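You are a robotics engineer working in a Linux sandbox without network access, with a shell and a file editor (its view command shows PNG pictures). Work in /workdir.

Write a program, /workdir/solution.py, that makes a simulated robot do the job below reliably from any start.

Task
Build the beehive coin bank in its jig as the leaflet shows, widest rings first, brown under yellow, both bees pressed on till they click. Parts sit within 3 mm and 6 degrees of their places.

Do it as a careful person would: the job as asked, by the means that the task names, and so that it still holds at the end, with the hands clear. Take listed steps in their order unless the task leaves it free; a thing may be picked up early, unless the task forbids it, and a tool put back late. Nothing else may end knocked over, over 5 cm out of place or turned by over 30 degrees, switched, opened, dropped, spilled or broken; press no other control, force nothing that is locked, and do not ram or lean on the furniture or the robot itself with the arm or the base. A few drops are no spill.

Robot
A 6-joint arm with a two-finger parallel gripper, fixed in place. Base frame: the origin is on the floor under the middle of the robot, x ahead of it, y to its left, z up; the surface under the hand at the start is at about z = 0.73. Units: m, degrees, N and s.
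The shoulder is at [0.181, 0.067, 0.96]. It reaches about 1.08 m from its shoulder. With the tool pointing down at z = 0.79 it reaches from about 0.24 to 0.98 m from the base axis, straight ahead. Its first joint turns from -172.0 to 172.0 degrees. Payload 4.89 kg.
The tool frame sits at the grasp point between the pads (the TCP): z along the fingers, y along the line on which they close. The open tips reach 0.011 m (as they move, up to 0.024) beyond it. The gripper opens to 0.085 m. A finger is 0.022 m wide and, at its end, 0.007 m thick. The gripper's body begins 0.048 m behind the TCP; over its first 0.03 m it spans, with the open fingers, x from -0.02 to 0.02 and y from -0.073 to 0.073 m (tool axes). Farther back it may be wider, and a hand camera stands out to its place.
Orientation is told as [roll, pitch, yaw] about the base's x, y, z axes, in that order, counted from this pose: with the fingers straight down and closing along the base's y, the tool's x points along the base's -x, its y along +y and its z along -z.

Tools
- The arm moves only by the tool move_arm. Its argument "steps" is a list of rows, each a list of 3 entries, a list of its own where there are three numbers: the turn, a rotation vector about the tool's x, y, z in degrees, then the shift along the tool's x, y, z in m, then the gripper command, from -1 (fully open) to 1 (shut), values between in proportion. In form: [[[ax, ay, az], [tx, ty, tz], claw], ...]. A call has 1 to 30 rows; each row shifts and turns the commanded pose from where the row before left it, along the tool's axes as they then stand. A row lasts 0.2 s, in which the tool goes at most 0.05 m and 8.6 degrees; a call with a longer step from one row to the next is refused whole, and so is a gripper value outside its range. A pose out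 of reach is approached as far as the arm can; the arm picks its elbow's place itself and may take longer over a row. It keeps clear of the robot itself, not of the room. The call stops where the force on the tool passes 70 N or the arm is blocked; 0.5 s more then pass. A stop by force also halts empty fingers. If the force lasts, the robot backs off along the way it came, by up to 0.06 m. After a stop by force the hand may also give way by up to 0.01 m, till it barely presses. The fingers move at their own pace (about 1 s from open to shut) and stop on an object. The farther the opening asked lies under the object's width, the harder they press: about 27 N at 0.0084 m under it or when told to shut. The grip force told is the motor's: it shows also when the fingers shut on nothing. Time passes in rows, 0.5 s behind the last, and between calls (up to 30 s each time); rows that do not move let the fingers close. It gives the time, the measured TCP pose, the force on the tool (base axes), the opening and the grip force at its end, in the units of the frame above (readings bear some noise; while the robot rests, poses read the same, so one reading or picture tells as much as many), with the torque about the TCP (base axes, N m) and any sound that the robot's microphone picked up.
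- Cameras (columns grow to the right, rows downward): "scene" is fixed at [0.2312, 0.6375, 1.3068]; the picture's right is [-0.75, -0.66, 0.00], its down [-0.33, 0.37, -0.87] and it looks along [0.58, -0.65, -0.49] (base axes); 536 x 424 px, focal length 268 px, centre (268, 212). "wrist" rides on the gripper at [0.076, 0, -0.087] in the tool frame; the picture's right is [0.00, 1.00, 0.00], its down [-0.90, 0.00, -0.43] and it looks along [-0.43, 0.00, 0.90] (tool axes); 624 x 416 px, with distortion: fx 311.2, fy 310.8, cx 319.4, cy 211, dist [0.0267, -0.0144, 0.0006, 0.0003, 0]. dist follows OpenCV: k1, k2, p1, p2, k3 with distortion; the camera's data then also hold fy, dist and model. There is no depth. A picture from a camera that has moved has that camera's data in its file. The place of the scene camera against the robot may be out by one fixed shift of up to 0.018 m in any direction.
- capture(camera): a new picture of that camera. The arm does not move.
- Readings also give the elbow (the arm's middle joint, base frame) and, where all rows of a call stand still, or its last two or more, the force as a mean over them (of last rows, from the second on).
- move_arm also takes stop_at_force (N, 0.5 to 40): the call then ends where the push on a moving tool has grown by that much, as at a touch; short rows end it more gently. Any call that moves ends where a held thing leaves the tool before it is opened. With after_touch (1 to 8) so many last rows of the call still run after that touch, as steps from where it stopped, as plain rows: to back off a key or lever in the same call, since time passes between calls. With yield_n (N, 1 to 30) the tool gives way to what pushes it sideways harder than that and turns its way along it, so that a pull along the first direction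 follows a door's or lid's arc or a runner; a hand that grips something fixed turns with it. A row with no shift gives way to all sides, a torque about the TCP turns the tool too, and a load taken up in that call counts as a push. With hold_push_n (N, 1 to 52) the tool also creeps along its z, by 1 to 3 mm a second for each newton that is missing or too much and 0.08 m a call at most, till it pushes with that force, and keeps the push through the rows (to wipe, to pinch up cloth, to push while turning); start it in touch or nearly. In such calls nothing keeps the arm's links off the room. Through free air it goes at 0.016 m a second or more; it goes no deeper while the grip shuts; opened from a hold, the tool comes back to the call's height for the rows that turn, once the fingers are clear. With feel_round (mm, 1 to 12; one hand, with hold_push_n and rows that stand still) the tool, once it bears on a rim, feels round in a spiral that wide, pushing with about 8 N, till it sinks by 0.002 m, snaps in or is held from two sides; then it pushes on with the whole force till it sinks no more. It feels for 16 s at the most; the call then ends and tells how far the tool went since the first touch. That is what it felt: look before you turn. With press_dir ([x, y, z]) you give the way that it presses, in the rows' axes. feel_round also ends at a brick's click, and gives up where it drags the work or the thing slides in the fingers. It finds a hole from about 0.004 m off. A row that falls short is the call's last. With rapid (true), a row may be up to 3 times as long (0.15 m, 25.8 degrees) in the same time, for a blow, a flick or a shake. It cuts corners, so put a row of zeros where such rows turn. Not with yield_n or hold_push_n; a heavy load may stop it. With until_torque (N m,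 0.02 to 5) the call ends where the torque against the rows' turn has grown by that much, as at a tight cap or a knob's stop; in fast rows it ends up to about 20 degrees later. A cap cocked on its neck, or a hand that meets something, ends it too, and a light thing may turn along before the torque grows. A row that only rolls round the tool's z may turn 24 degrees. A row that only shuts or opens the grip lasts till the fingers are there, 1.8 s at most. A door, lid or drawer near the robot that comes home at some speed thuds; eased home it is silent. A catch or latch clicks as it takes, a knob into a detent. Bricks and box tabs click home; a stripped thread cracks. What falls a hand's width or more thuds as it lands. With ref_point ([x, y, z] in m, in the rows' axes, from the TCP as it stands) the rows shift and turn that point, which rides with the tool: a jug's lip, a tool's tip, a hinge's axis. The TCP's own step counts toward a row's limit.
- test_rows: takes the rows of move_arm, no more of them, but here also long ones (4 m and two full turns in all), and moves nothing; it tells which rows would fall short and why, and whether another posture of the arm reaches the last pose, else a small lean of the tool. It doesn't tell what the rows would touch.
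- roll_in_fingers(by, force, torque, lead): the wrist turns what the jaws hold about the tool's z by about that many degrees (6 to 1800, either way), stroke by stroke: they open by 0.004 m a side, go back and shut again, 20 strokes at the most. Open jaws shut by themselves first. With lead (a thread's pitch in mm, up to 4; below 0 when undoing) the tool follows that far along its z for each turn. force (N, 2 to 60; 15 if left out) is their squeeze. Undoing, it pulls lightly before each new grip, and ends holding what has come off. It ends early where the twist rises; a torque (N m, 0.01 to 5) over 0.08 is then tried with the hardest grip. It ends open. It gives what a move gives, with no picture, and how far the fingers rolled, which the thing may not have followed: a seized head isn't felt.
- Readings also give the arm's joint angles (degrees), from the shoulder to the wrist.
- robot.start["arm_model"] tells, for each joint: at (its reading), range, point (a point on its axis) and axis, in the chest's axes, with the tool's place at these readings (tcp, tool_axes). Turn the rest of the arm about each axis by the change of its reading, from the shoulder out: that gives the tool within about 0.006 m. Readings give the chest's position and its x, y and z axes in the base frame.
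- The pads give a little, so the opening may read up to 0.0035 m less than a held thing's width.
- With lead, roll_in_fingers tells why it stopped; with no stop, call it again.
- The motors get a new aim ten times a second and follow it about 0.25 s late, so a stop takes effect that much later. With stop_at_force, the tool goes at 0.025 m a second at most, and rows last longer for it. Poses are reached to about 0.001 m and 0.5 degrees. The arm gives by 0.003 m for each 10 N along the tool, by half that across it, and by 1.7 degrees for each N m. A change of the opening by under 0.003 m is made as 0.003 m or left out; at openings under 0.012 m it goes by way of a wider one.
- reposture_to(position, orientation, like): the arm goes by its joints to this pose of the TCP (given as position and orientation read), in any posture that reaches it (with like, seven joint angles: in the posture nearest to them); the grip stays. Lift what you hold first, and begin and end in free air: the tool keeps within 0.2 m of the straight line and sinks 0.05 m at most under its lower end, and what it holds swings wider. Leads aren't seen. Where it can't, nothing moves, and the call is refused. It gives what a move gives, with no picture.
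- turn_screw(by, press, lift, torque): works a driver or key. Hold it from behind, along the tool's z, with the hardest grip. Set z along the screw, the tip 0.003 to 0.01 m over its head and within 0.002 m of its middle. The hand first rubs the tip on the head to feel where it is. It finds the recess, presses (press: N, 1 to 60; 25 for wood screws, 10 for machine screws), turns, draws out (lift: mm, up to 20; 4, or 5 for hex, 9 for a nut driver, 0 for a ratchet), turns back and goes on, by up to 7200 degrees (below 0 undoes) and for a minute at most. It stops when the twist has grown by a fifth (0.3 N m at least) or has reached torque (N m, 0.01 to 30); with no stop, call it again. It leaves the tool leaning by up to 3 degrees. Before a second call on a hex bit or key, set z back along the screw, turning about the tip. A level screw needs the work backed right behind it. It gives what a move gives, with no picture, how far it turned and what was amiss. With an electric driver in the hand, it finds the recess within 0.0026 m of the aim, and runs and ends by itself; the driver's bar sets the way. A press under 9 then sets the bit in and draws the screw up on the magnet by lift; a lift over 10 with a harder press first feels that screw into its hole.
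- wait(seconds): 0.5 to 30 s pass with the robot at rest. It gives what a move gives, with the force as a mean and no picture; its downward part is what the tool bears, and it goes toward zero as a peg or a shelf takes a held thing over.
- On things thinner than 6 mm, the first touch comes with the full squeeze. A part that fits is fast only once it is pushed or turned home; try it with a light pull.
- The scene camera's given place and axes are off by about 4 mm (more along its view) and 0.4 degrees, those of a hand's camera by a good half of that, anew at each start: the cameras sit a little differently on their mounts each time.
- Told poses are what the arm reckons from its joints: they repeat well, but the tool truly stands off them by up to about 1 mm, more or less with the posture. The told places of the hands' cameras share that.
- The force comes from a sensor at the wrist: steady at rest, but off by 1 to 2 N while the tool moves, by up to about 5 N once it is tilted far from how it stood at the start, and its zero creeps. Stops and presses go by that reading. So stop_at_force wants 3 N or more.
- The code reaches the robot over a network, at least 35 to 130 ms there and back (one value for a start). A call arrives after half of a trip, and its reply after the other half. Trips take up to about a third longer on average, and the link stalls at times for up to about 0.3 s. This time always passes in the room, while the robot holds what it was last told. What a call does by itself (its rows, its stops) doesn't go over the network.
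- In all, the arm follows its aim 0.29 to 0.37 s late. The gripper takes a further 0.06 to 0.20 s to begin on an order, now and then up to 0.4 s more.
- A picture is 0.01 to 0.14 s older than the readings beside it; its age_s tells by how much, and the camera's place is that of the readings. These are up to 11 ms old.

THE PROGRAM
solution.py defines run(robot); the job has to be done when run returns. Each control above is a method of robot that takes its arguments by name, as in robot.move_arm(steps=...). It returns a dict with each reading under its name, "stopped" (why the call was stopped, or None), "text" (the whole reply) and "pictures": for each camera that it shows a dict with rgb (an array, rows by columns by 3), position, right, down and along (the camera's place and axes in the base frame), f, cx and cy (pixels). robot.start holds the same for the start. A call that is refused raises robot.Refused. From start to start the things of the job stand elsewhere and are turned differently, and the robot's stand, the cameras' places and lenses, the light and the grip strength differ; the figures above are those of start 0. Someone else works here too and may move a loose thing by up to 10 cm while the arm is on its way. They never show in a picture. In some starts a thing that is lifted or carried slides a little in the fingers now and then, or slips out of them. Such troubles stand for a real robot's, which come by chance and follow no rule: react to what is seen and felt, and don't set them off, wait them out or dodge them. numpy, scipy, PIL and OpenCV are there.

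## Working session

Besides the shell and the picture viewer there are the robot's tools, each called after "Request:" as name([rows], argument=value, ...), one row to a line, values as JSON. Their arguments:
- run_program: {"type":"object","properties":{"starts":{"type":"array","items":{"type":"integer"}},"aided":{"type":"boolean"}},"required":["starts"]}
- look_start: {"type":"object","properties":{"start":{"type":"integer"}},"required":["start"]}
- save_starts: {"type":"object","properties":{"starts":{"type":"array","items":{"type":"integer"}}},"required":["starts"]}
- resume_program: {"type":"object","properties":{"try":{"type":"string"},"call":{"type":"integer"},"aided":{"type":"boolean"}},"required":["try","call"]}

Start 0 reads:
clock: 0.0
position: [0.4542, -0.4356, 1.0266]
orientation: [0.1, -0.1, 0.1]
wrist_force: [0.0, 0.0, 0.0]
torque: [0.0, 0.0, 0.0]
gripper_width: 0.0853
finger_force: 0.0
joint angles: [-61.1, 12.9, 0.0, 92.8, 105.6, 89.9, -61.2]
elbow: [0.1121, -0.079, 1.374]
chest position: [-0.0, -0.0001, 0.96]
chest axes: [[1.0, 0.0004, 0.0], [-0.0004, 1.0, 0.0], [0.0, 0.0, 1.0]]
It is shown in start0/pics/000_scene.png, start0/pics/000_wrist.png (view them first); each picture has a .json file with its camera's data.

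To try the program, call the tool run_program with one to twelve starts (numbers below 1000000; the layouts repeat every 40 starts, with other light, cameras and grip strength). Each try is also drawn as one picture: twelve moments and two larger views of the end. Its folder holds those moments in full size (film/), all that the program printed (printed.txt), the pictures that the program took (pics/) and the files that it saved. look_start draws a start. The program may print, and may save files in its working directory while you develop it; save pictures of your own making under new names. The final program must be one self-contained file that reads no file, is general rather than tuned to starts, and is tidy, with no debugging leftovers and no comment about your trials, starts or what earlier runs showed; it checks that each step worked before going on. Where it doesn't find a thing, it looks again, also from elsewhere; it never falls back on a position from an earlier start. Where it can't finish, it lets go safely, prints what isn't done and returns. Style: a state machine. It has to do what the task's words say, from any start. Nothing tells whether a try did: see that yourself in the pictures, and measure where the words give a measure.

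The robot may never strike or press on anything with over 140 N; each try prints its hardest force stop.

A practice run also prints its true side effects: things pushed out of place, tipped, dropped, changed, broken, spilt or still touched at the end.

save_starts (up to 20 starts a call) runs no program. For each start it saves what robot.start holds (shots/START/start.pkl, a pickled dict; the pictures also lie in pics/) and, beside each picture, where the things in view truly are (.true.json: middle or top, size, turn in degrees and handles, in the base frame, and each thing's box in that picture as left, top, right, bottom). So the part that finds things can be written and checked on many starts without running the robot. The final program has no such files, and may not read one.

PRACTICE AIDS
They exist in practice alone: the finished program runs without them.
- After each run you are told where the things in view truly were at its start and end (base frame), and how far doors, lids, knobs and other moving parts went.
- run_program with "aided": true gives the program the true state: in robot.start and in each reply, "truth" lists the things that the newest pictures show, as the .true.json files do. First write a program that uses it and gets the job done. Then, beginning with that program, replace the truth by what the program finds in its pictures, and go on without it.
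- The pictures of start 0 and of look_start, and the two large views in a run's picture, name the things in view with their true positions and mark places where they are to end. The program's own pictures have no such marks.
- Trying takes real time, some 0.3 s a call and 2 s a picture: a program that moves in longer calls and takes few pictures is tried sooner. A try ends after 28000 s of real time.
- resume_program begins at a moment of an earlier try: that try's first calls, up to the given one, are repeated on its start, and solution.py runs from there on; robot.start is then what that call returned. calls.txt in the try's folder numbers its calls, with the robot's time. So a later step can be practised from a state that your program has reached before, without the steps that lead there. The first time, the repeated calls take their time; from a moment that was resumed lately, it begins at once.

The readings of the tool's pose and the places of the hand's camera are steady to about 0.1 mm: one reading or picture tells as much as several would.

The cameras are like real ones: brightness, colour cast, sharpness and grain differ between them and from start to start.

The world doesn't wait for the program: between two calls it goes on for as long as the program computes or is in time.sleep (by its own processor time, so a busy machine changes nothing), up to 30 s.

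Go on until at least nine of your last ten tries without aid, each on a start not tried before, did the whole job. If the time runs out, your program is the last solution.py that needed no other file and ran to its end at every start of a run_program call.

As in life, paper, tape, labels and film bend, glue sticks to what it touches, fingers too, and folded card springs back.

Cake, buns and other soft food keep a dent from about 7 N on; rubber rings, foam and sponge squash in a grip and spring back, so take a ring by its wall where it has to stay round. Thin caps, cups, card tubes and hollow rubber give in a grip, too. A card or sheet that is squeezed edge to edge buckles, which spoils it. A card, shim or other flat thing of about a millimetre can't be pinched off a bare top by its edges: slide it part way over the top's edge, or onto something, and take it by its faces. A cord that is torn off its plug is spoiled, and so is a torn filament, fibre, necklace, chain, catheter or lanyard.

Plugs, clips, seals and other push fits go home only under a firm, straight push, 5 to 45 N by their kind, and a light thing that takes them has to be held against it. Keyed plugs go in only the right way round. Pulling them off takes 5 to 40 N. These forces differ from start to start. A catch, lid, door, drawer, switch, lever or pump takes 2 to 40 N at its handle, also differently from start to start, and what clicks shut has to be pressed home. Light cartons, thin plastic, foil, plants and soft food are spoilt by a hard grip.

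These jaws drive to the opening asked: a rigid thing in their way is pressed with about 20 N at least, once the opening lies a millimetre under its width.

```bash
cd /workdir; ls -laR . | head -50; cat start0/pics/*.json; nproc; free -g; python3 -c "import cv2, numpy, scipy; print(cv2.__version__, numpy.__version__, scipy.__version__)"
```

```text
.:
total 16
drwxr-xr-x  4 agent agent 4096 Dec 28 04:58 .
drwxr-xr-x 22 root  root  4096 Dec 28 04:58 ..
drwxr-xr-x  2 agent agent 4096 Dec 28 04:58 pics
drwxr-xr-x  3 agent agent 4096 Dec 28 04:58 start0

./pics:
total 8
drwxr-xr-x 2 agent agent 4096 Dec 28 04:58 .
drwxr-xr-x 4 agent agent 4096 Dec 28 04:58 ..

./start0:
total 12
drwxr-xr-x 3 agent agent 4096 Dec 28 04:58 .
drwxr-xr-x 4 agent agent 4096 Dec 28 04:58 ..
drwxr-xr-x 2 agent agent 4096 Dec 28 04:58 pics

./start0/pics:
total 620
drwxr-xr-x 2 agent agent   4096 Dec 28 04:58 .
drwxr-xr-x 3 agent agent   4096 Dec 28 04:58 ..
-rw-r--r-- 1 agent agent    199 Jan  1  1970 000_scene.json
-rw-r--r-- 1 agent agent 293938 Jan  1  1970 000_scene.png
-rw-r--r-- 1 agent agent    274 Jan  1  1970 000_wrist.json
-rw-r--r-- 1 agent agent 320477 Jan  1  1970 000_wrist.png
{"position": [0.2312, 0.6375, 1.3068], "right": [-0.7469, -0.6649, 0.0], "down": [-0.3289, 0.3695, -0.8691], "along": [0.5779, -0.6492, -0.4946], "f": 267.5, "cx": 268.0, "cy": 212.0, "age_s": 0.051}{"position": [0.3779, -0.4354, 1.1129], "right": [-0.0015, 1.0, 0.0018], "down": [0.9024, 0.0006, 0.4311], "along": [0.4311, 0.0023, -0.9024], "f": 311.2, "cx": 319.4, "cy": 211.0, "fy": 310.8, "dist": [0.0267, -0.0144, 0.0006, 0.0003, 0], "model": "radial", "age_s": 0.019}2
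               total        used        free      shared  buff/cache   available
Mem:               3           0           3           0           0           3
Swap:              0           0           0
4.12.0 2.3.5 1.16.1
```

View /workdir/start0/pics/000_scene.png

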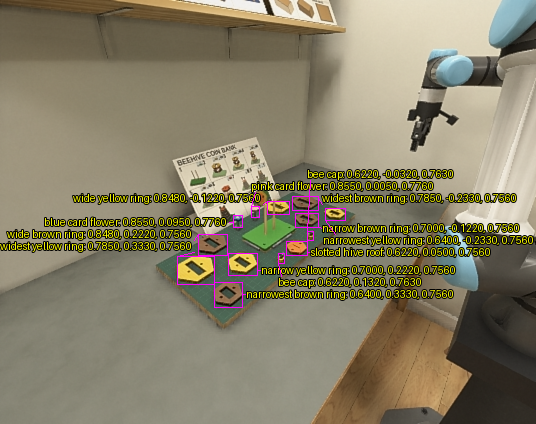

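View /workdir/start0/pics/000_wrist.png

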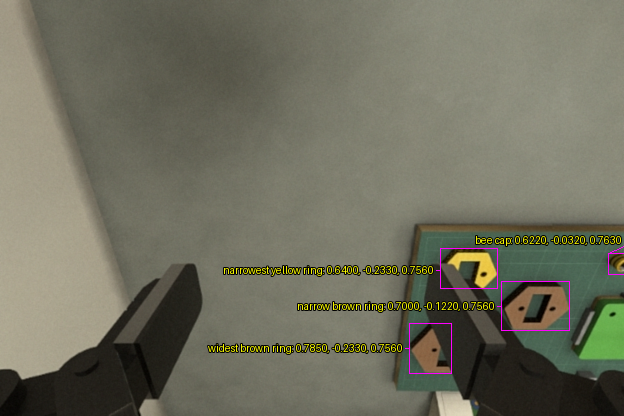

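Request:
save_starts(starts=[0,1,2,3,4,5,6,7,8,9,10,11,12,13,14,15,16,17,18,19])

```text
shots/0: start.pkl, pics/000_scene.true.json, pics/000_wrist.true.json
shots/1: start.pkl, pics/000_scene.true.json, pics/000_wrist.true.json
shots/2: start.pkl, pics/000_scene.true.json, pics/000_wrist.true.json
shots/3: start.pkl, pics/000_scene.true.json, pics/000_wrist.true.json
shots/4: start.pkl, pics/000_scene.true.json, pics/000_wrist.true.json
shots/5: start.pkl, pics/000_scene.true.json, pics/000_wrist.true.json
shots/6: start.pkl, pics/000_scene.true.json, pics/000_wrist.true.json
shots/7: start.pkl, pics/000_scene.true.json, pics/000_wrist.true.json
shots/8: start.pkl, pics/000_scene.true.json, pics/000_wrist.true.json
shots/9: start.pkl, pics/000_scene.true.json, pics/000_wrist.true.json
shots/10: start.pkl, pics/000_scene.true.json, pics/000_wrist.true.json
shots/11: start.pkl, pics/000_scene.true.json, pics/000_wrist.true.json
shots/12: start.pkl, pics/000_scene.true.json, pics/000_wrist.true.json
shots/13: start.pkl, pics/000_scene.true.json, pics/000_wrist.true.json
shots/14: start.pkl, pics/000_scene.true.json, pics/000_wrist.true.json
shots/15: start.pkl, pics/000_scene.true.json, pics/000_wrist.true.json
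shots/16: start.pkl, pics/000_scene.true.json, pics/000_wrist.true.json
shots/17: start.pkl, pics/000_scene.true.json, pics/000_wrist.true.json
shots/18: start.pkl, pics/000_scene.true.json, pics/000_wrist.true.json
shots/19: start.pkl, pics/000_scene.true.json, pics/000_wrist.true.json
```

Request:
look_start(start=1)

```text
clock: 0.0
position: [0.496, -0.1318, 1.0456]
orientation: [0.0, 0.0, 0.1]
wrist_force: [0.0, 0.0, 0.0]
torque: [0.0, 0.0, 0.0]
gripper_width: 0.0853
finger_force: 0.0
joint angles: [-34.0, -6.1, 0.0, 110.1, 104.0, 90.0, -34.0]
elbow: [0.0259, 0.0311, 1.3831]
chest position: [0.0001, -0.0001, 0.96]
chest axes: [[1.0, 0.0004, 0.0], [-0.0004, 1.0, 0.0], [0.0, 0.0, 1.0]]
pictures: runs/002_start1/pics/000_scene.png, runs/002_start1/pics/000_wrist.png
```

```bash
cd /workdir; cat shots/0/pics/000_scene.true.json | python3 -m json.tool | head -150; python3 -c "
import pickle
d=pickle.load(open('shots/0/start.pkl','rb'))
for k,v in d.items():
    if k=='pictures':
        for c,p in v.items():
            print(c,{a:(b if a!='rgb' else b.shape) for a,b in p.items()})
    else: print(k,v)
"
```

```text
{
    "time_s": 0.0,
    "things": [
        {
            "name": "widest brown ring",
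            "centre": [
                0.785,
                -0.233,
                0.756
            ],
            "size": [
                0.115,
                0.1,
                0.012
            ],
            "yaw": -90.0,
            "tilt": 0,
            "foot_top_z": [
                0.75,
                0.762
            ],
            "box": [
                292,
                196,
                318,
                210
            ]
        },
        {
            "name": "widest yellow ring",
            "centre": [
                0.785,
                0.333,
                0.756
            ],
            "size": [
                0.115,
                0.1,
                0.012
            ],
            "yaw": -90.0,
            "tilt": 0,
            "foot_top_z": [
                0.75,
                0.762
            ],
            "box": [
                177,
                256,
                214,
                284
            ]
        },
        {
            "name": "wide brown ring",
            "centre": [
                0.848,
                0.222,
                0.756
            ],
            "size": [
                0.103,
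                0.09,
                0.012
            ],
            "yaw": -90.0,
            "tilt": 0,
            "foot_top_z": [
                0.75,
                0.762
            ],
            "box": [
                198,
                234,
                227,
                255
            ]
        },
        {
            "name": "wide yellow ring",
            "centre": [
                0.848,
                -0.122,
                0.756
            ],
            "size": [
                0.103,
                0.09,
                0.012
            ],
            "yaw": -90.0,
            "tilt": 0,
            "foot_top_z": [
                0.75,
                0.762
            ],
            "box": [
                267,
                201,
                289,
                214
            ]
        },
        {
            "name": "narrow brown ring",
            "centre": [
                0.7,
                -0.122,
                0.756
            ],
            "size": [
                0.091,
                0.079,
                0.012
            ],
            "yaw": -90.0,
            "tilt": 0,
            "foot_top_z": [
                0.75,
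                0.762
            ],
            "box": [
                295,
                213,
                318,
                227
            ]
        },
        {
            "name": "narrow yellow ring",
            "centre": [
                0.7,
                0.222,
                0.756
            ],
            "size": [
                0.091,
                0.079,
                0.012
            ],
            "yaw": -90.0,
            "tilt": 0,
            "foot_top_z": [
                0.75,
                0.762
            ],
            "box": [
                228,
                253,
                257,
stopped None
text clock: 0.0
position: [0.4542, -0.4356, 1.0266]
orientation: [0.1, -0.1, 0.1]
wrist_force: [0.0, 0.0, 0.0]
torque: [0.0, 0.0, 0.0]
gripper_width: 0.0853
finger_force: 0.0
joint angles: [-61.1, 12.9, 0.0, 92.8, 105.6, 89.9, -61.2]
elbow: [0.1121, -0.079, 1.374]
chest position: [-0.0, -0.0001, 0.96]
chest axes: [[1.0, 0.0004, 0.0], [-0.0004, 1.0, 0.0], [0.0, 0.0, 1.0]]
clock 0.0
position [0.4542, -0.4356, 1.0266]
orientation [0.1, -0.1, 0.1]
wrist_force [0.0, 0.0, 0.0]
torque [0.0, 0.0, 0.0]
gripper_width 0.0853
finger_force 0.0
joint angles [-61.1, 12.9, 0.0, 92.8, 105.6, 89.9, -61.2]
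elbow [0.1121, -0.079, 1.374]
chest position [-0.0, -0.0001, 0.96]
chest axes [[1.0, 0.0004, 0.0], [-0.0004, 1.0, 0.0], [0.0, 0.0, 1.0]]
scene {'position': array([0.2312, 0.6375, 1.3068]), 'right': array([-0.7469, -0.6649,  0.    ]), 'down': array([-0.3289,  0.3695, -0.8691]), 'along': array([ 0.5779, -0.6492, -0.4946]), 'f': 267.5, 'cx': 268.0, 'cy': 212.0, 'age_s': 0.051, 'rgb': (424, 536, 3)}
wrist {'position': array([ 0.3779, -0.4354,  1.1129]), 'right': array([-0.0015,  1.    ,  0.0018]), 'down': array([9.024e-01, 6.000e-04, 4.311e-01]), 'along': array([ 0.4311,  0.0023, -0.9024]), 'f': 311.2, 'cx': 319.4, 'cy': 211.0, 'fy': 310.8, 'dist': array([ 0.0267, -0.0144,  0.0006,  0.0003,  0.    ]), 'model': 'radial', 'age_s': 0.019, 'rgb': (416, 624, 3)}
arm_model {'at': [-61.11, 12.86, 0.0, 92.79, 105.62, 89.89, -61.17], 'range': [[-170.0, 170.0], [-95.0, 112.0], [0.0, 0.0], [2.0, 164.0], [-66.0, 273.0], [-170.0, 170.0], [-175.0, 175.0]], 'point': [[0.06, 0.0, 0.0], [0.1808, 0.0667, 0.0], [0.1808, 0.0667, 0.0], [0.1118, -0.0794, 0.4143], [0.2942, -0.4099, 0.3086], [0.4054, -0.3486, 0.3086], [0.4538, -0.436, 0.2086]], 'axis': [[0.0, 0.0, 1.0], [0.8756, 0.4831, 0.0], [0.0, 0.0, 0.0], [0.8756, 0.4831, 0.0], [-0.8756, -0.4831, 0.0], [-0.4831, 0.8756, 0.0005], [0.0014, 0.0013, -1.0]], 'slides': [False, False, False, False, False, False, False], 'tcp': [0.454, -0.4358, 0.0665], 'tool_axes': [[-1.0, -0.001, -0.0014], [-0.001, 1.0, 0.0013], [0.0014, 0.0013, -1.0]]}
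```

View /workdir/runs/002_start1/pics/000_scene.png

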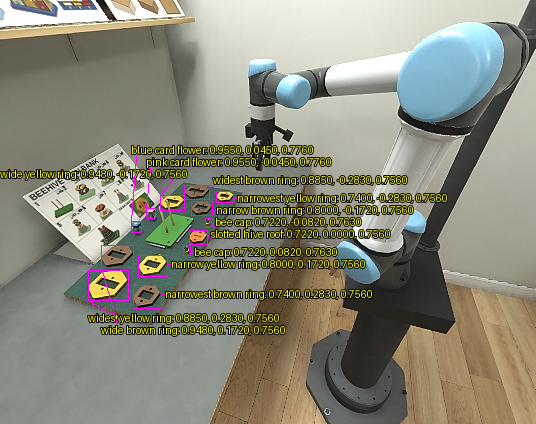

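View /workdir/runs/002_start1/pics/000_wrist.png

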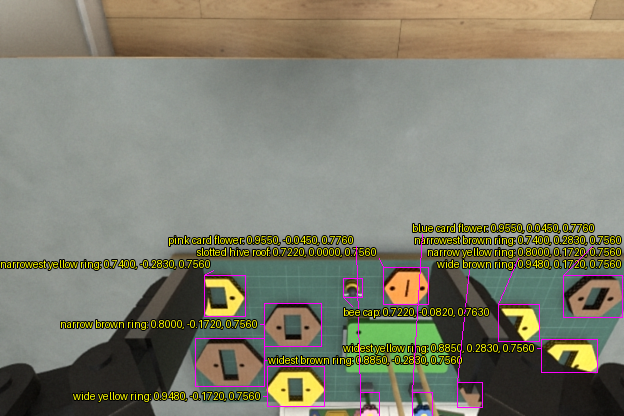

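```bash
cd /workdir; python3 -c "
import json,pickle
d=json.load(open('shots/0/pics/000_scene.true.json'))
print([k for k in d])
for t in d['things']: print(t)
for k in d:
    if k!='things': print(k,d[k])
for s in range(20):
    d=json.load(open(f'shots/{s}/pics/000_scene.true.json'))
    st=pickle.load(open(f'shots/{s}/start.pkl','rb'))
    print(s, st['position'], st['orientation'], st['pictures']['scene']['position'], st['pictures']['scene']['f'],st['pictures']['scene']['rgb'].shape, st['pictures']['wrist']['f'],st['pictures']['wrist']['rgb'].shape, st['chest position'])
    print('    ',[(t['name'][:12],t['centre'],t['yaw']) for t in d['things']])
"
```

```text
['time_s', 'things']
{'name': 'widest brown ring', 'centre': [0.785, -0.233, 0.756], 'size': [0.115, 0.1, 0.012], 'yaw': -90.0, 'tilt': 0, 'foot_top_z': [0.75, 0.762], 'box': [292, 196, 318, 210]}
{'name': 'widest yellow ring', 'centre': [0.785, 0.333, 0.756], 'size': [0.115, 0.1, 0.012], 'yaw': -90.0, 'tilt': 0, 'foot_top_z': [0.75, 0.762], 'box': [177, 256, 214, 284]}
{'name': 'wide brown ring', 'centre': [0.848, 0.222, 0.756], 'size': [0.103, 0.09, 0.012], 'yaw': -90.0, 'tilt': 0, 'foot_top_z': [0.75, 0.762], 'box': [198, 234, 227, 255]}
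{'name': 'wide yellow ring', 'centre': [0.848, -0.122, 0.756], 'size': [0.103, 0.09, 0.012], 'yaw': -90.0, 'tilt': 0, 'foot_top_z': [0.75, 0.762], 'box': [267, 201, 289, 214]}
{'name': 'narrow brown ring', 'centre': [0.7, -0.122, 0.756], 'size': [0.091, 0.079, 0.012], 'yaw': -90.0, 'tilt': 0, 'foot_top_z': [0.75, 0.762], 'box': [295, 213, 318, 227]}
{'name': 'narrow yellow ring', 'centre': [0.7, 0.222, 0.756], 'size': [0.091, 0.079, 0.012], 'yaw': -90.0, 'tilt': 0, 'foot_top_z': [0.75, 0.762], 'box': [228, 253, 257, 275]}
{'name': 'narrowest brown ring', 'centre': [0.64, 0.333, 0.756], 'size': [0.079, 0.069, 0.012], 'yaw': -90.0, 'tilt': 0, 'foot_top_z': [0.75, 0.762], 'box': [214, 282, 242, 307]}
{'name': 'narrowest yellow ring', 'centre': [0.64, -0.233, 0.756], 'size': [0.079, 0.069, 0.012], 'yaw': -90.0, 'tilt': 0, 'foot_top_z': [0.75, 0.762], 'box': [325, 208, 345, 220]}
{'name': 'slotted hive roof', 'centre': [0.622, 0.05, 0.756], 'size': [0.067, 0.058, 0.012], 'yaw': -90.0, 'tilt': 0, 'foot_top_z': [0.75, 0.762], 'box': [286, 241, 307, 255]}
{'name': 'pink card flower', 'centre': [0.855, 0.005, 0.776], 'size': [0.031, 0.031, 0.052], 'yaw': -90.0, 'tilt': 0, 'foot_top_z': [0.75, 0.802], 'box': [251, 206, 259, 217]}
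{'name': 'blue card flower', 'centre': [0.855, 0.095, 0.776], 'size': [0.031, 0.031, 0.052], 'yaw': -90.0, 'tilt': 0, 'foot_top_z': [0.75, 0.802], 'box': [233, 215, 242, 227]}
{'name': 'bee cap', 'centre': [0.622, 0.132, 0.763], 'size': [0.018, 0.018, 0.026], 'yaw': -90.0, 'tilt': 0, 'foot_top_z': [0.75, 0.776], 'box': [278, 253, 284, 263]}
{'name': 'bee cap', 'centre': [0.622, -0.032, 0.763], 'size': [0.018, 0.018, 0.026], 'yaw': -90.0, 'tilt': 0, 'foot_top_z': [0.75, 0.776], 'box': [307, 231, 313, 240]}
time_s 0.0
0 [0.4542, -0.4356, 1.0266] [0.1, -0.1, 0.1] [0.2312 0.6375 1.3068] 267.5 (424, 536, 3) 311.2 (416, 624, 3) [-0.0, -0.0001, 0.96]
     [('widest brown', [0.785, -0.233, 0.756], -90.0), ('widest yello', [0.785, 0.333, 0.756], -90.0), ('wide brown r', [0.848, 0.222, 0.756], -90.0), ('wide yellow ', [0.848, -0.122, 0.756], -90.0), ('narrow brown', [0.7, -0.122, 0.756], -90.0), ('narrow yello', [0.7, 0.222, 0.756], -90.0), ('narrowest br', [0.64, 0.333, 0.756], -90.0), ('narrowest ye', [0.64, -0.233, 0.756], -90.0), ('slotted hive', [0.622, 0.05, 0.756], -90.0), ('pink card fl', [0.855, 0.005, 0.776], -90.0), ('blue card fl', [0.855, 0.095, 0.776], -90.0), ('bee cap', [0.622, 0.132, 0.763], -90.0), ('bee cap', [0.622, -0.032, 0.763], -90.0)]
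1 [0.496, -0.1318, 1.0456] [0.0, 0.0, 0.1] [0.2246 0.6354 1.4646] 269.2 (424, 536, 3) 311.2 (416, 624, 3) [0.0001, -0.0001, 0.96]
     [('widest brown', [0.885, -0.283, 0.756], -90.0), ('widest yello', [0.885, 0.283, 0.756], -90.0), ('wide brown r', [0.948, 0.172, 0.756], -90.0), ('wide yellow ', [0.948, -0.172, 0.756], -90.0), ('narrow brown', [0.8, -0.172, 0.756], -90.0), ('narrow yello', [0.8, 0.172, 0.756], -90.0), ('narrowest br', [0.74, 0.283, 0.756], -90.0), ('narrowest ye', [0.74, -0.283, 0.756], -90.0), ('slotted hive', [0.722, 0.0, 0.756], -90.0), ('pink card fl', [0.955, -0.045, 0.776], -90.0), ('blue card fl', [0.955, 0.045, 0.776], -90.0), ('bee cap', [0.722, 0.082, 0.763], -90.0), ('bee cap', [0.722, -0.082, 0.763], -90.0)]
2 [0.4304, -0.3183, 1.0921] [0.0, 0.0, 0.1] [0.2338 0.4907 1.4666] 222.6 (424, 536, 3) 311.2 (416, 624, 3) [-0.0, 0.0002, 0.9599]
     [('widest brown', [0.835, -0.333, 0.756], -90.0), ('widest yello', [0.835, 0.233, 0.756], -90.0), ('wide brown r', [0.898, 0.122, 0.756], -90.0), ('wide yellow ', [0.898, -0.222, 0.756], -90.0), ('narrow brown', [0.75, -0.222, 0.756], -90.0), ('narrow yello', [0.75, 0.122, 0.756], -90.0), ('narrowest br', [0.69, 0.233, 0.756], -90.0), ('narrowest ye', [0.69, -0.333, 0.756], -90.0), ('slotted hive', [0.672, -0.05, 0.756], -90.0), ('pink card fl', [0.905, -0.095, 0.776], -90.0), ('blue card fl', [0.905, -0.005, 0.776], -90.0), ('bee cap', [0.672, 0.032, 0.763], -90.0)]
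3 [0.4125, -0.2785, 1.0916] [-0.1, 0.0, -0.1] [0.0592 0.4865 1.306 ] 204.6 (424, 536, 3) 311.2 (416, 624, 3) [-0.0001, 0.0001, 0.9599]
     [('widest brown', [0.835, -0.283, 0.756], -90.0), ('widest yello', [0.835, 0.283, 0.756], -90.0), ('wide brown r', [0.898, 0.172, 0.756], -90.0), ('wide yellow ', [0.898, -0.172, 0.756], -90.0), ('narrow brown', [0.75, -0.172, 0.756], -90.0), ('narrow yello', [0.75, 0.172, 0.756], -90.0), ('narrowest br', [0.69, 0.283, 0.756], -90.0), ('narrowest ye', [0.69, -0.283, 0.756], -90.0), ('slotted hive', [0.672, 0.0, 0.756], -90.0), ('pink card fl', [0.905, -0.045, 0.776], -90.0), ('blue card fl', [0.905, 0.045, 0.776], -90.0), ('bee cap', [0.672, 0.082, 0.763], -90.0)]
4 [0.5394, 0.3526, 1.0047] [0.1, 0.0, 0.3] [ 0.0538 -0.4881  1.4617] 223.9 (424, 536, 3) 311.2 (416, 624, 3) [0.0, 0.0001, 0.9602]
     [('widest brown', [0.885, -0.233, 0.756], -90.0), ('widest yello', [0.885, 0.333, 0.756], -90.0), ('wide brown r', [0.948, 0.222, 0.756], -90.0), ('wide yellow ', [0.948, -0.122, 0.756], -90.0), ('narrow brown', [0.8, -0.122, 0.756], -90.0), ('narrow yello', [0.8, 0.222, 0.756], -90.0), ('narrowest br', [0.74, 0.333, 0.756], -90.0), ('narrowest ye', [0.74, -0.233, 0.756], -90.0), ('slotted hive', [0.722, 0.05, 0.756], -90.0), ('pink card fl', [0.955, 0.005, 0.776], -90.0), ('blue card fl', [0.955, 0.095, 0.776], -90.0), ('bee cap', [0.722, 0.132, 0.763], -90.0), ('bee cap', [0.722, -0.032, 0.763], -90.0)]
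5 [0.4253, 0.4355, 1.0616] [0.0, 0.0, 0.0] [ 0.0638 -0.4911  1.4662] 271.7 (424, 536, 3) 311.2 (416, 624, 3) [0.0001, -0.0001, 0.9599]
     [('widest brown', [0.835, -0.233, 0.756], -90.0), ('widest yello', [0.835, 0.333, 0.756], -90.0), ('wide brown r', [0.898, 0.222, 0.756], -90.0), ('wide yellow ', [0.898, -0.122, 0.756], -90.0), ('narrow brown', [0.75, -0.122, 0.756], -90.0), ('narrow yello', [0.75, 0.222, 0.756], -90.0), ('narrowest br', [0.69, 0.333, 0.756], -90.0), ('narrowest ye', [0.69, -0.233, 0.756], -90.0), ('slotted hive', [0.672, 0.05, 0.756], -90.0), ('pink card fl', [0.905, 0.005, 0.776], -90.0), ('blue card fl', [0.905, 0.095, 0.776], -90.0), ('bee cap', [0.672, 0.132, 0.763], -90.0), ('bee cap', [0.672, -0.032, 0.763], -90.0)]
6 [0.4996, -0.0737, 1.0551] [0.0, 0.0, 0.2] [0.229  0.6367 1.4656] 264.0 (424, 536, 3) 311.2 (416, 624, 3) [-0.0001, -0.0, 0.96]
     [('widest brown', [0.885, -0.233, 0.756], -90.0), ('widest yello', [0.885, 0.333, 0.756], -90.0), ('wide brown r', [0.948, 0.222, 0.756], -90.0), ('wide yellow ', [0.948, -0.122, 0.756], -90.0), ('narrow brown', [0.8, -0.122, 0.756], -90.0), ('narrow yello', [0.8, 0.222, 0.756], -90.0), ('narrowest br', [0.74, 0.333, 0.756], -90.0), ('narrowest ye', [0.74, -0.233, 0.756], -90.0), ('slotted hive', [0.722, 0.05, 0.756], -90.0), ('pink card fl', [0.955, 0.005, 0.776], -90.0), ('blue card fl', [0.955, 0.095, 0.776], -90.0), ('bee cap', [0.722, 0.132, 0.763], -90.0), ('bee cap', [0.722, -0.032, 0.763], -90.0)]
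7 [0.5351, 0.1675, 1.0788] [0.0, -0.1, 0.0] [0.0618 0.6379 1.3071] 232.7 (424, 536, 3) 311.2 (416, 624, 3) [-0.0002, 0.0002, 0.9598]
     [('widest brown', [0.785, -0.333, 0.756], -90.0), ('widest yello', [0.785, 0.233, 0.756], -90.0), ('wide brown r', [0.848, 0.122, 0.756], -90.0), ('wide yellow ', [0.848, -0.222, 0.756], -90.0), ('narrow brown', [0.7, -0.222, 0.756], -90.0), ('narrow yello', [0.7, 0.122, 0.756], -90.0), ('narrowest br', [0.64, 0.233, 0.756], -90.0), ('narrowest ye', [0.64, -0.333, 0.756], -90.0), ('slotted hive', [0.622, -0.05, 0.756], -90.0), ('pink card fl', [0.855, -0.095, 0.776], -90.0), ('blue card fl', [0.855, -0.005, 0.776], -90.0), ('bee cap', [0.622, 0.032, 0.763], -90.0), ('bee cap', [0.622, -0.132, 0.763], -90.0), ('hive plinth', [0.74, -0.05, 0.82], -90.0)]
8 [0.5563, 0.065, 1.0822] [0.0, 0.0, 0.1] [0.2363 0.4963 1.3066] 223.0 (424, 536, 3) 311.2 (416, 624, 3) [-0.0, -0.0, 0.96]
     [('widest brown', [0.835, -0.233, 0.756], -90.0), ('widest yello', [0.835, 0.333, 0.756], -90.0), ('wide brown r', [0.898, 0.222, 0.756], -90.0), ('wide yellow ', [0.898, -0.122, 0.756], -90.0), ('narrow brown', [0.75, -0.122, 0.756], -90.0), ('narrow yello', [0.75, 0.222, 0.756], -90.0), ('narrowest br', [0.69, 0.333, 0.756], -90.0), ('narrowest ye', [0.69, -0.233, 0.756], -90.0), ('slotted hive', [0.672, 0.05, 0.756], -90.0), ('pink card fl', [0.905, 0.005, 0.776], -90.0), ('blue card fl', [0.905, 0.095, 0.776], -90.0), ('bee cap', [0.672, 0.132, 0.763], -90.0), ('bee cap', [0.672, -0.032, 0.763], -90.0), ('hive plinth', [0.79, 0.05, 0.82], -90.0), ('beehive boar', [0.79, 0.05, 0.747], -90.0)]
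9 [0.56, 0.0098, 1.0367] [0.0, 0.0, 0.0] [0.2234 0.638  1.4615] 218.7 (424, 536, 3) 311.2 (416, 624, 3) [0.0001, -0.0001, 0.96]
     [('widest brown', [0.835, -0.233, 0.756], -90.0), ('widest yello', [0.835, 0.333, 0.756], -90.0), ('wide brown r', [0.898, 0.222, 0.756], -90.0), ('wide yellow ', [0.898, -0.122, 0.756], -90.0), ('narrow brown', [0.75, -0.122, 0.756], -90.0), ('narrow yello', [0.75, 0.222, 0.756], -90.0), ('narrowest br', [0.69, 0.333, 0.756], -90.0), ('narrowest ye', [0.69, -0.233, 0.756], -90.0), ('slotted hive', [0.672, 0.05, 0.756], -90.0), ('pink card fl', [0.905, 0.005, 0.776], -90.0), ('blue card fl', [0.905, 0.095, 0.776], -90.0), ('bee cap', [0.672, 0.132, 0.763], -90.0), ('bee cap', [0.672, -0.032, 0.763], -90.0), ('hive plinth', [0.79, 0.05, 0.82], -90.0), ('beehive boar', [0.79, 0.05, 0.747], -90.0)]
10 [0.6328, -0.0859, 1.0743] [0.0, 0.1, 0.0] [0.0565 0.4884 1.4623] 232.9 (424, 536, 3) 311.2 (416, 624, 3) [0.0001, 0.0, 0.9598]
     [('widest brown', [0.785, -0.333, 0.756], -90.0), ('widest yello', [0.785, 0.233, 0.756], -90.0), ('wide brown r', [0.848, 0.122, 0.756], -90.0), ('wide yellow ', [0.848, -0.222, 0.756], -90.0), ('narrow brown', [0.7, -0.222, 0.756], -90.0), ('narrow yello', [0.7, 0.122, 0.756], -90.0), ('narrowest br', [0.64, 0.233, 0.756], -90.0), ('narrowest ye', [0.64, -0.333, 0.756], -90.0), ('slotted hive', [0.622, -0.05, 0.756], -90.0), ('pink card fl', [0.855, -0.095, 0.776], -90.0), ('blue card fl', [0.855, -0.005, 0.776], -90.0), ('bee cap', [0.622, 0.032, 0.763], -90.0), ('bee cap', [0.622, -0.132, 0.763], -90.0), ('hive plinth', [0.74, -0.05, 0.82], -90.0), ('beehive boar', [0.74, -0.05, 0.747], -90.0)]
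11 [0.5194, -0.3239, 1.0126] [0.0, 0.0, 0.0] [0.0632 0.4914 1.3052] 261.7 (424, 536, 3) 311.2 (416, 624, 3) [0.0, -0.0001, 0.96]
     [('widest brown', [0.785, -0.283, 0.756], -90.0), ('widest yello', [0.785, 0.283, 0.756], -90.0), ('wide brown r', [0.848, 0.172, 0.756], -90.0), ('wide yellow ', [0.848, -0.172, 0.756], -90.0), ('narrow brown', [0.7, -0.172, 0.756], -90.0), ('narrow yello', [0.7, 0.172, 0.756], -90.0), ('narrowest br', [0.64, 0.283, 0.756], -90.0), ('narrowest ye', [0.64, -0.283, 0.756], -90.0), ('slotted hive', [0.622, 0.0, 0.756], -90.0), ('pink card fl', [0.855, -0.045, 0.776], -90.0), ('blue card fl', [0.855, 0.045, 0.776], -90.0), ('bee cap', [0.622, 0.082, 0.763], -90.0), ('bee cap', [0.622, -0.082, 0.763], -90.0)]
12 [0.4871, -0.1603, 1.0957] [0.0, 0.0, 0.0] [0.4002 0.6365 1.4626] 255.4 (424, 536, 3) 311.2 (416, 624, 3) [0.0001, -0.0002, 0.9602]
     [('widest brown', [0.785, -0.233, 0.756], -90.0), ('widest yello', [0.785, 0.333, 0.756], -90.0), ('wide brown r', [0.848, 0.222, 0.756], -90.0), ('wide yellow ', [0.848, -0.122, 0.756], -90.0), ('narrow brown', [0.7, -0.122, 0.756], -90.0), ('narrow yello', [0.7, 0.222, 0.756], -90.0), ('narrowest br', [0.64, 0.333, 0.756], -90.0), ('narrowest ye', [0.64, -0.233, 0.756], -90.0), ('slotted hive', [0.622, 0.05, 0.756], -90.0), ('pink card fl', [0.855, 0.005, 0.776], -90.0), ('blue card fl', [0.855, 0.095, 0.776], -90.0), ('bee cap', [0.622, 0.132, 0.763], -90.0), ('bee cap', [0.622, -0.032, 0.763], -90.0)]
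13 [0.5467, 0.124, 1.0105] [0.0, 0.0, 0.0] [0.0577 0.6351 1.4669] 255.5 (424, 536, 3) 311.2 (416, 624, 3) [0.0, -0.0001, 0.96]
     [('widest brown', [0.735, -0.233, 0.756], -90.0), ('widest yello', [0.735, 0.333, 0.756], -90.0), ('wide brown r', [0.798, 0.222, 0.756], -90.0), ('wide yellow ', [0.798, -0.122, 0.756], -90.0), ('narrow brown', [0.65, -0.122, 0.756], -90.0), ('narrow yello', [0.65, 0.222, 0.756], -90.0), ('narrowest br', [0.59, 0.333, 0.756], -90.0), ('narrowest ye', [0.59, -0.233, 0.756], -90.0), ('slotted hive', [0.572, 0.05, 0.756], -90.0), ('pink card fl', [0.805, 0.005, 0.776], -90.0), ('blue card fl', [0.805, 0.095, 0.776], -90.0), ('bee cap', [0.572, 0.132, 0.763], -90.0), ('bee cap', [0.572, -0.032, 0.763], -90.0), ('hive plinth', [0.69, 0.05, 0.82], -90.0), ('beehive boar', [0.69, 0.05, 0.747], -90.0)]
14 [0.5597, 0.0307, 1.0532] [0.0, 0.0, 0.0] [ 0.0607 -0.487   1.3068] 266.2 (424, 536, 3) 311.2 (416, 624, 3) [-0.0002, -0.0001, 0.96]
     [('widest brown', [0.735, -0.283, 0.756], -90.0), ('widest yello', [0.735, 0.283, 0.756], -90.0), ('wide brown r', [0.798, 0.172, 0.756], -90.0), ('wide yellow ', [0.798, -0.172, 0.756], -90.0), ('narrow brown', [0.65, -0.172, 0.756], -90.0), ('narrow yello', [0.65, 0.172, 0.756], -90.0), ('narrowest br', [0.59, 0.283, 0.756], -90.0), ('narrowest ye', [0.59, -0.283, 0.756], -90.0), ('slotted hive', [0.572, 0.0, 0.756], -90.0), ('pink card fl', [0.805, -0.045, 0.776], -90.0), ('blue card fl', [0.805, 0.045, 0.776], -90.0), ('bee cap', [0.572, 0.082, 0.763], -90.0), ('bee cap', [0.572, -0.082, 0.763], -90.0), ('hive plinth', [0.69, 0.0, 0.82], -90.0), ('beehive boar', [0.69, 0.0, 0.747], -90.0)]
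15 [0.3919, -0.2226, 1.0181] [0.0, 0.0, 0.0] [0.2292 0.4879 1.4644] 251.7 (424, 536, 3) 311.2 (416, 624, 3) [0.0, 0.0001, 0.96]
     [('widest brown', [0.735, -0.233, 0.756], -90.0), ('widest yello', [0.735, 0.333, 0.756], -90.0), ('wide brown r', [0.798, 0.222, 0.756], -90.0), ('wide yellow ', [0.798, -0.122, 0.756], -90.0), ('narrow brown', [0.65, -0.122, 0.756], -90.0), ('narrow yello', [0.65, 0.222, 0.756], -90.0), ('narrowest br', [0.59, 0.333, 0.756], -90.0), ('narrowest ye', [0.59, -0.233, 0.756], -90.0), ('slotted hive', [0.572, 0.05, 0.756], -90.0), ('pink card fl', [0.805, 0.005, 0.776], -90.0), ('blue card fl', [0.805, 0.095, 0.776], -90.0), ('bee cap', [0.572, 0.132, 0.763], -90.0), ('bee cap', [0.572, -0.032, 0.763], -90.0)]
16 [0.6209, -0.0054, 1.0378] [0.0, 0.0, 0.1] [0.4081 0.6385 1.3032] 248.5 (424, 536, 3) 311.2 (416, 624, 3) [0.0001, -0.0, 0.9601]
     [('widest brown', [0.885, -0.233, 0.756], -90.0), ('widest yello', [0.885, 0.333, 0.756], -90.0), ('wide brown r', [0.948, 0.222, 0.756], -90.0), ('wide yellow ', [0.948, -0.122, 0.756], -90.0), ('narrow brown', [0.8, -0.122, 0.756], -90.0), ('narrow yello', [0.8, 0.222, 0.756], -90.0), ('narrowest br', [0.74, 0.333, 0.756], -90.0), ('narrowest ye', [0.74, -0.233, 0.756], -90.0), ('slotted hive', [0.722, 0.05, 0.756], -90.0), ('pink card fl', [0.955, 0.005, 0.776], -90.0), ('blue card fl', [0.955, 0.095, 0.776], -90.0), ('bee cap', [0.722, 0.132, 0.763], -90.0), ('bee cap', [0.722, -0.032, 0.763], -90.0), ('hive plinth', [0.84, 0.05, 0.82], -90.0), ('beehive boar', [0.84, 0.05, 0.747], -90.0)]
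17 [0.4296, 0.3437, 1.1022] [0.0, 0.0, 0.0] [ 0.0663 -0.4907  1.3122] 236.1 (424, 536, 3) 311.2 (416, 624, 3) [0.0, -0.0, 0.96]
     [('widest brown', [0.785, -0.233, 0.756], -90.0), ('widest yello', [0.785, 0.333, 0.756], -90.0), ('wide brown r', [0.848, 0.222, 0.756], -90.0), ('wide yellow ', [0.848, -0.122, 0.756], -90.0), ('narrow brown', [0.7, -0.122, 0.756], -90.0), ('narrow yello', [0.7, 0.222, 0.756], -90.0), ('narrowest br', [0.64, 0.333, 0.756], -90.0), ('narrowest ye', [0.64, -0.233, 0.756], -90.0), ('slotted hive', [0.622, 0.05, 0.756], -90.0), ('pink card fl', [0.855, 0.005, 0.776], -90.0), ('blue card fl', [0.855, 0.095, 0.776], -90.0), ('bee cap', [0.622, 0.132, 0.763], -90.0), ('bee cap', [0.622, -0.032, 0.763], -90.0)]
18 [0.5651, 0.188, 1.0977] [0.0, 0.0, 0.0] [ 0.4114 -0.4901  1.3043] 232.1 (424, 536, 3) 311.2 (416, 624, 3) [0.0001, 0.0, 0.96]
     [('widest brown', [0.835, -0.283, 0.756], -90.0), ('widest yello', [0.835, 0.283, 0.756], -90.0), ('wide brown r', [0.898, 0.172, 0.756], -90.0), ('wide yellow ', [0.898, -0.172, 0.756], -90.0), ('narrow brown', [0.75, -0.172, 0.756], -90.0), ('narrow yello', [0.75, 0.172, 0.756], -90.0), ('narrowest br', [0.69, 0.283, 0.756], -90.0), ('narrowest ye', [0.69, -0.283, 0.756], -90.0), ('slotted hive', [0.672, 0.0, 0.756], -90.0), ('pink card fl', [0.905, -0.045, 0.776], -90.0), ('blue card fl', [0.905, 0.045, 0.776], -90.0), ('bee cap', [0.672, 0.082, 0.763], -90.0), ('bee cap', [0.672, -0.082, 0.763], -90.0), ('hive plinth', [0.79, 0.0, 0.82], -90.0)]
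19 [0.2859, -0.3273, 1.0622] [0.0, 0.1, 0.0] [0.4074 0.487  1.3042] 214.8 (424, 536, 3) 311.2 (416, 624, 3) [-0.0001, 0.0001, 0.96]
     [('widest brown', [0.835, -0.283, 0.756], -90.0), ('widest yello', [0.835, 0.283, 0.756], -90.0), ('wide brown r', [0.898, 0.172, 0.756], -90.0), ('wide yellow ', [0.898, -0.172, 0.756], -90.0), ('narrow brown', [0.75, -0.172, 0.756], -90.0), ('narrow yello', [0.75, 0.172, 0.756], -90.0), ('narrowest br', [0.69, 0.283, 0.756], -90.0), ('narrowest ye', [0.69, -0.283, 0.756], -90.0), ('slotted hive', [0.672, 0.0, 0.756], -90.0), ('pink card fl', [0.905, -0.045, 0.776], -90.0), ('blue card fl', [0.905, 0.045, 0.776], -90.0), ('bee cap', [0.672, 0.082, 0.763], -90.0), ('bee cap', [0.672, -0.082, 0.763], -90.0)]
```

Request:
save_starts(starts=[20,21,22,23,24,25,26,27,28,29,30,31,32,33,34,35,36,37,38,39])

```text
shots/20: start.pkl, pics/000_scene.true.json, pics/000_wrist.true.json
shots/21: start.pkl, pics/000_scene.true.json, pics/000_wrist.true.json
shots/22: start.pkl, pics/000_scene.true.json, pics/000_wrist.true.json
shots/23: start.pkl, pics/000_scene.true.json, pics/000_wrist.true.json
shots/24: start.pkl, pics/000_scene.true.json, pics/000_wrist.true.json
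shots/25: start.pkl, pics/000_scene.true.json, pics/000_wrist.true.json
shots/26: start.pkl, pics/000_scene.true.json, pics/000_wrist.true.json
shots/27: start.pkl, pics/000_scene.true.json, pics/000_wrist.true.json
shots/28: start.pkl, pics/000_scene.true.json, pics/000_wrist.true.json
shots/29: start.pkl, pics/000_scene.true.json, pics/000_wrist.true.json
shots/30: start.pkl, pics/000_scene.true.json, pics/000_wrist.true.json
shots/31: start.pkl, pics/000_scene.true.json, pics/000_wrist.true.json
shots/32: start.pkl, pics/000_scene.true.json, pics/000_wrist.true.json
shots/33: start.pkl, pics/000_scene.true.json, pics/000_wrist.true.json
shots/34: start.pkl, pics/000_scene.true.json, pics/000_wrist.true.json
shots/35: start.pkl, pics/000_scene.true.json, pics/000_wrist.true.json
shots/36: start.pkl, pics/000_scene.true.json, pics/000_wrist.true.json
shots/37: start.pkl, pics/000_scene.true.json, pics/000_wrist.true.json
shots/38: start.pkl, pics/000_scene.true.json, pics/000_wrist.true.json
shots/39: start.pkl, pics/000_scene.true.json, pics/000_wrist.true.json
```

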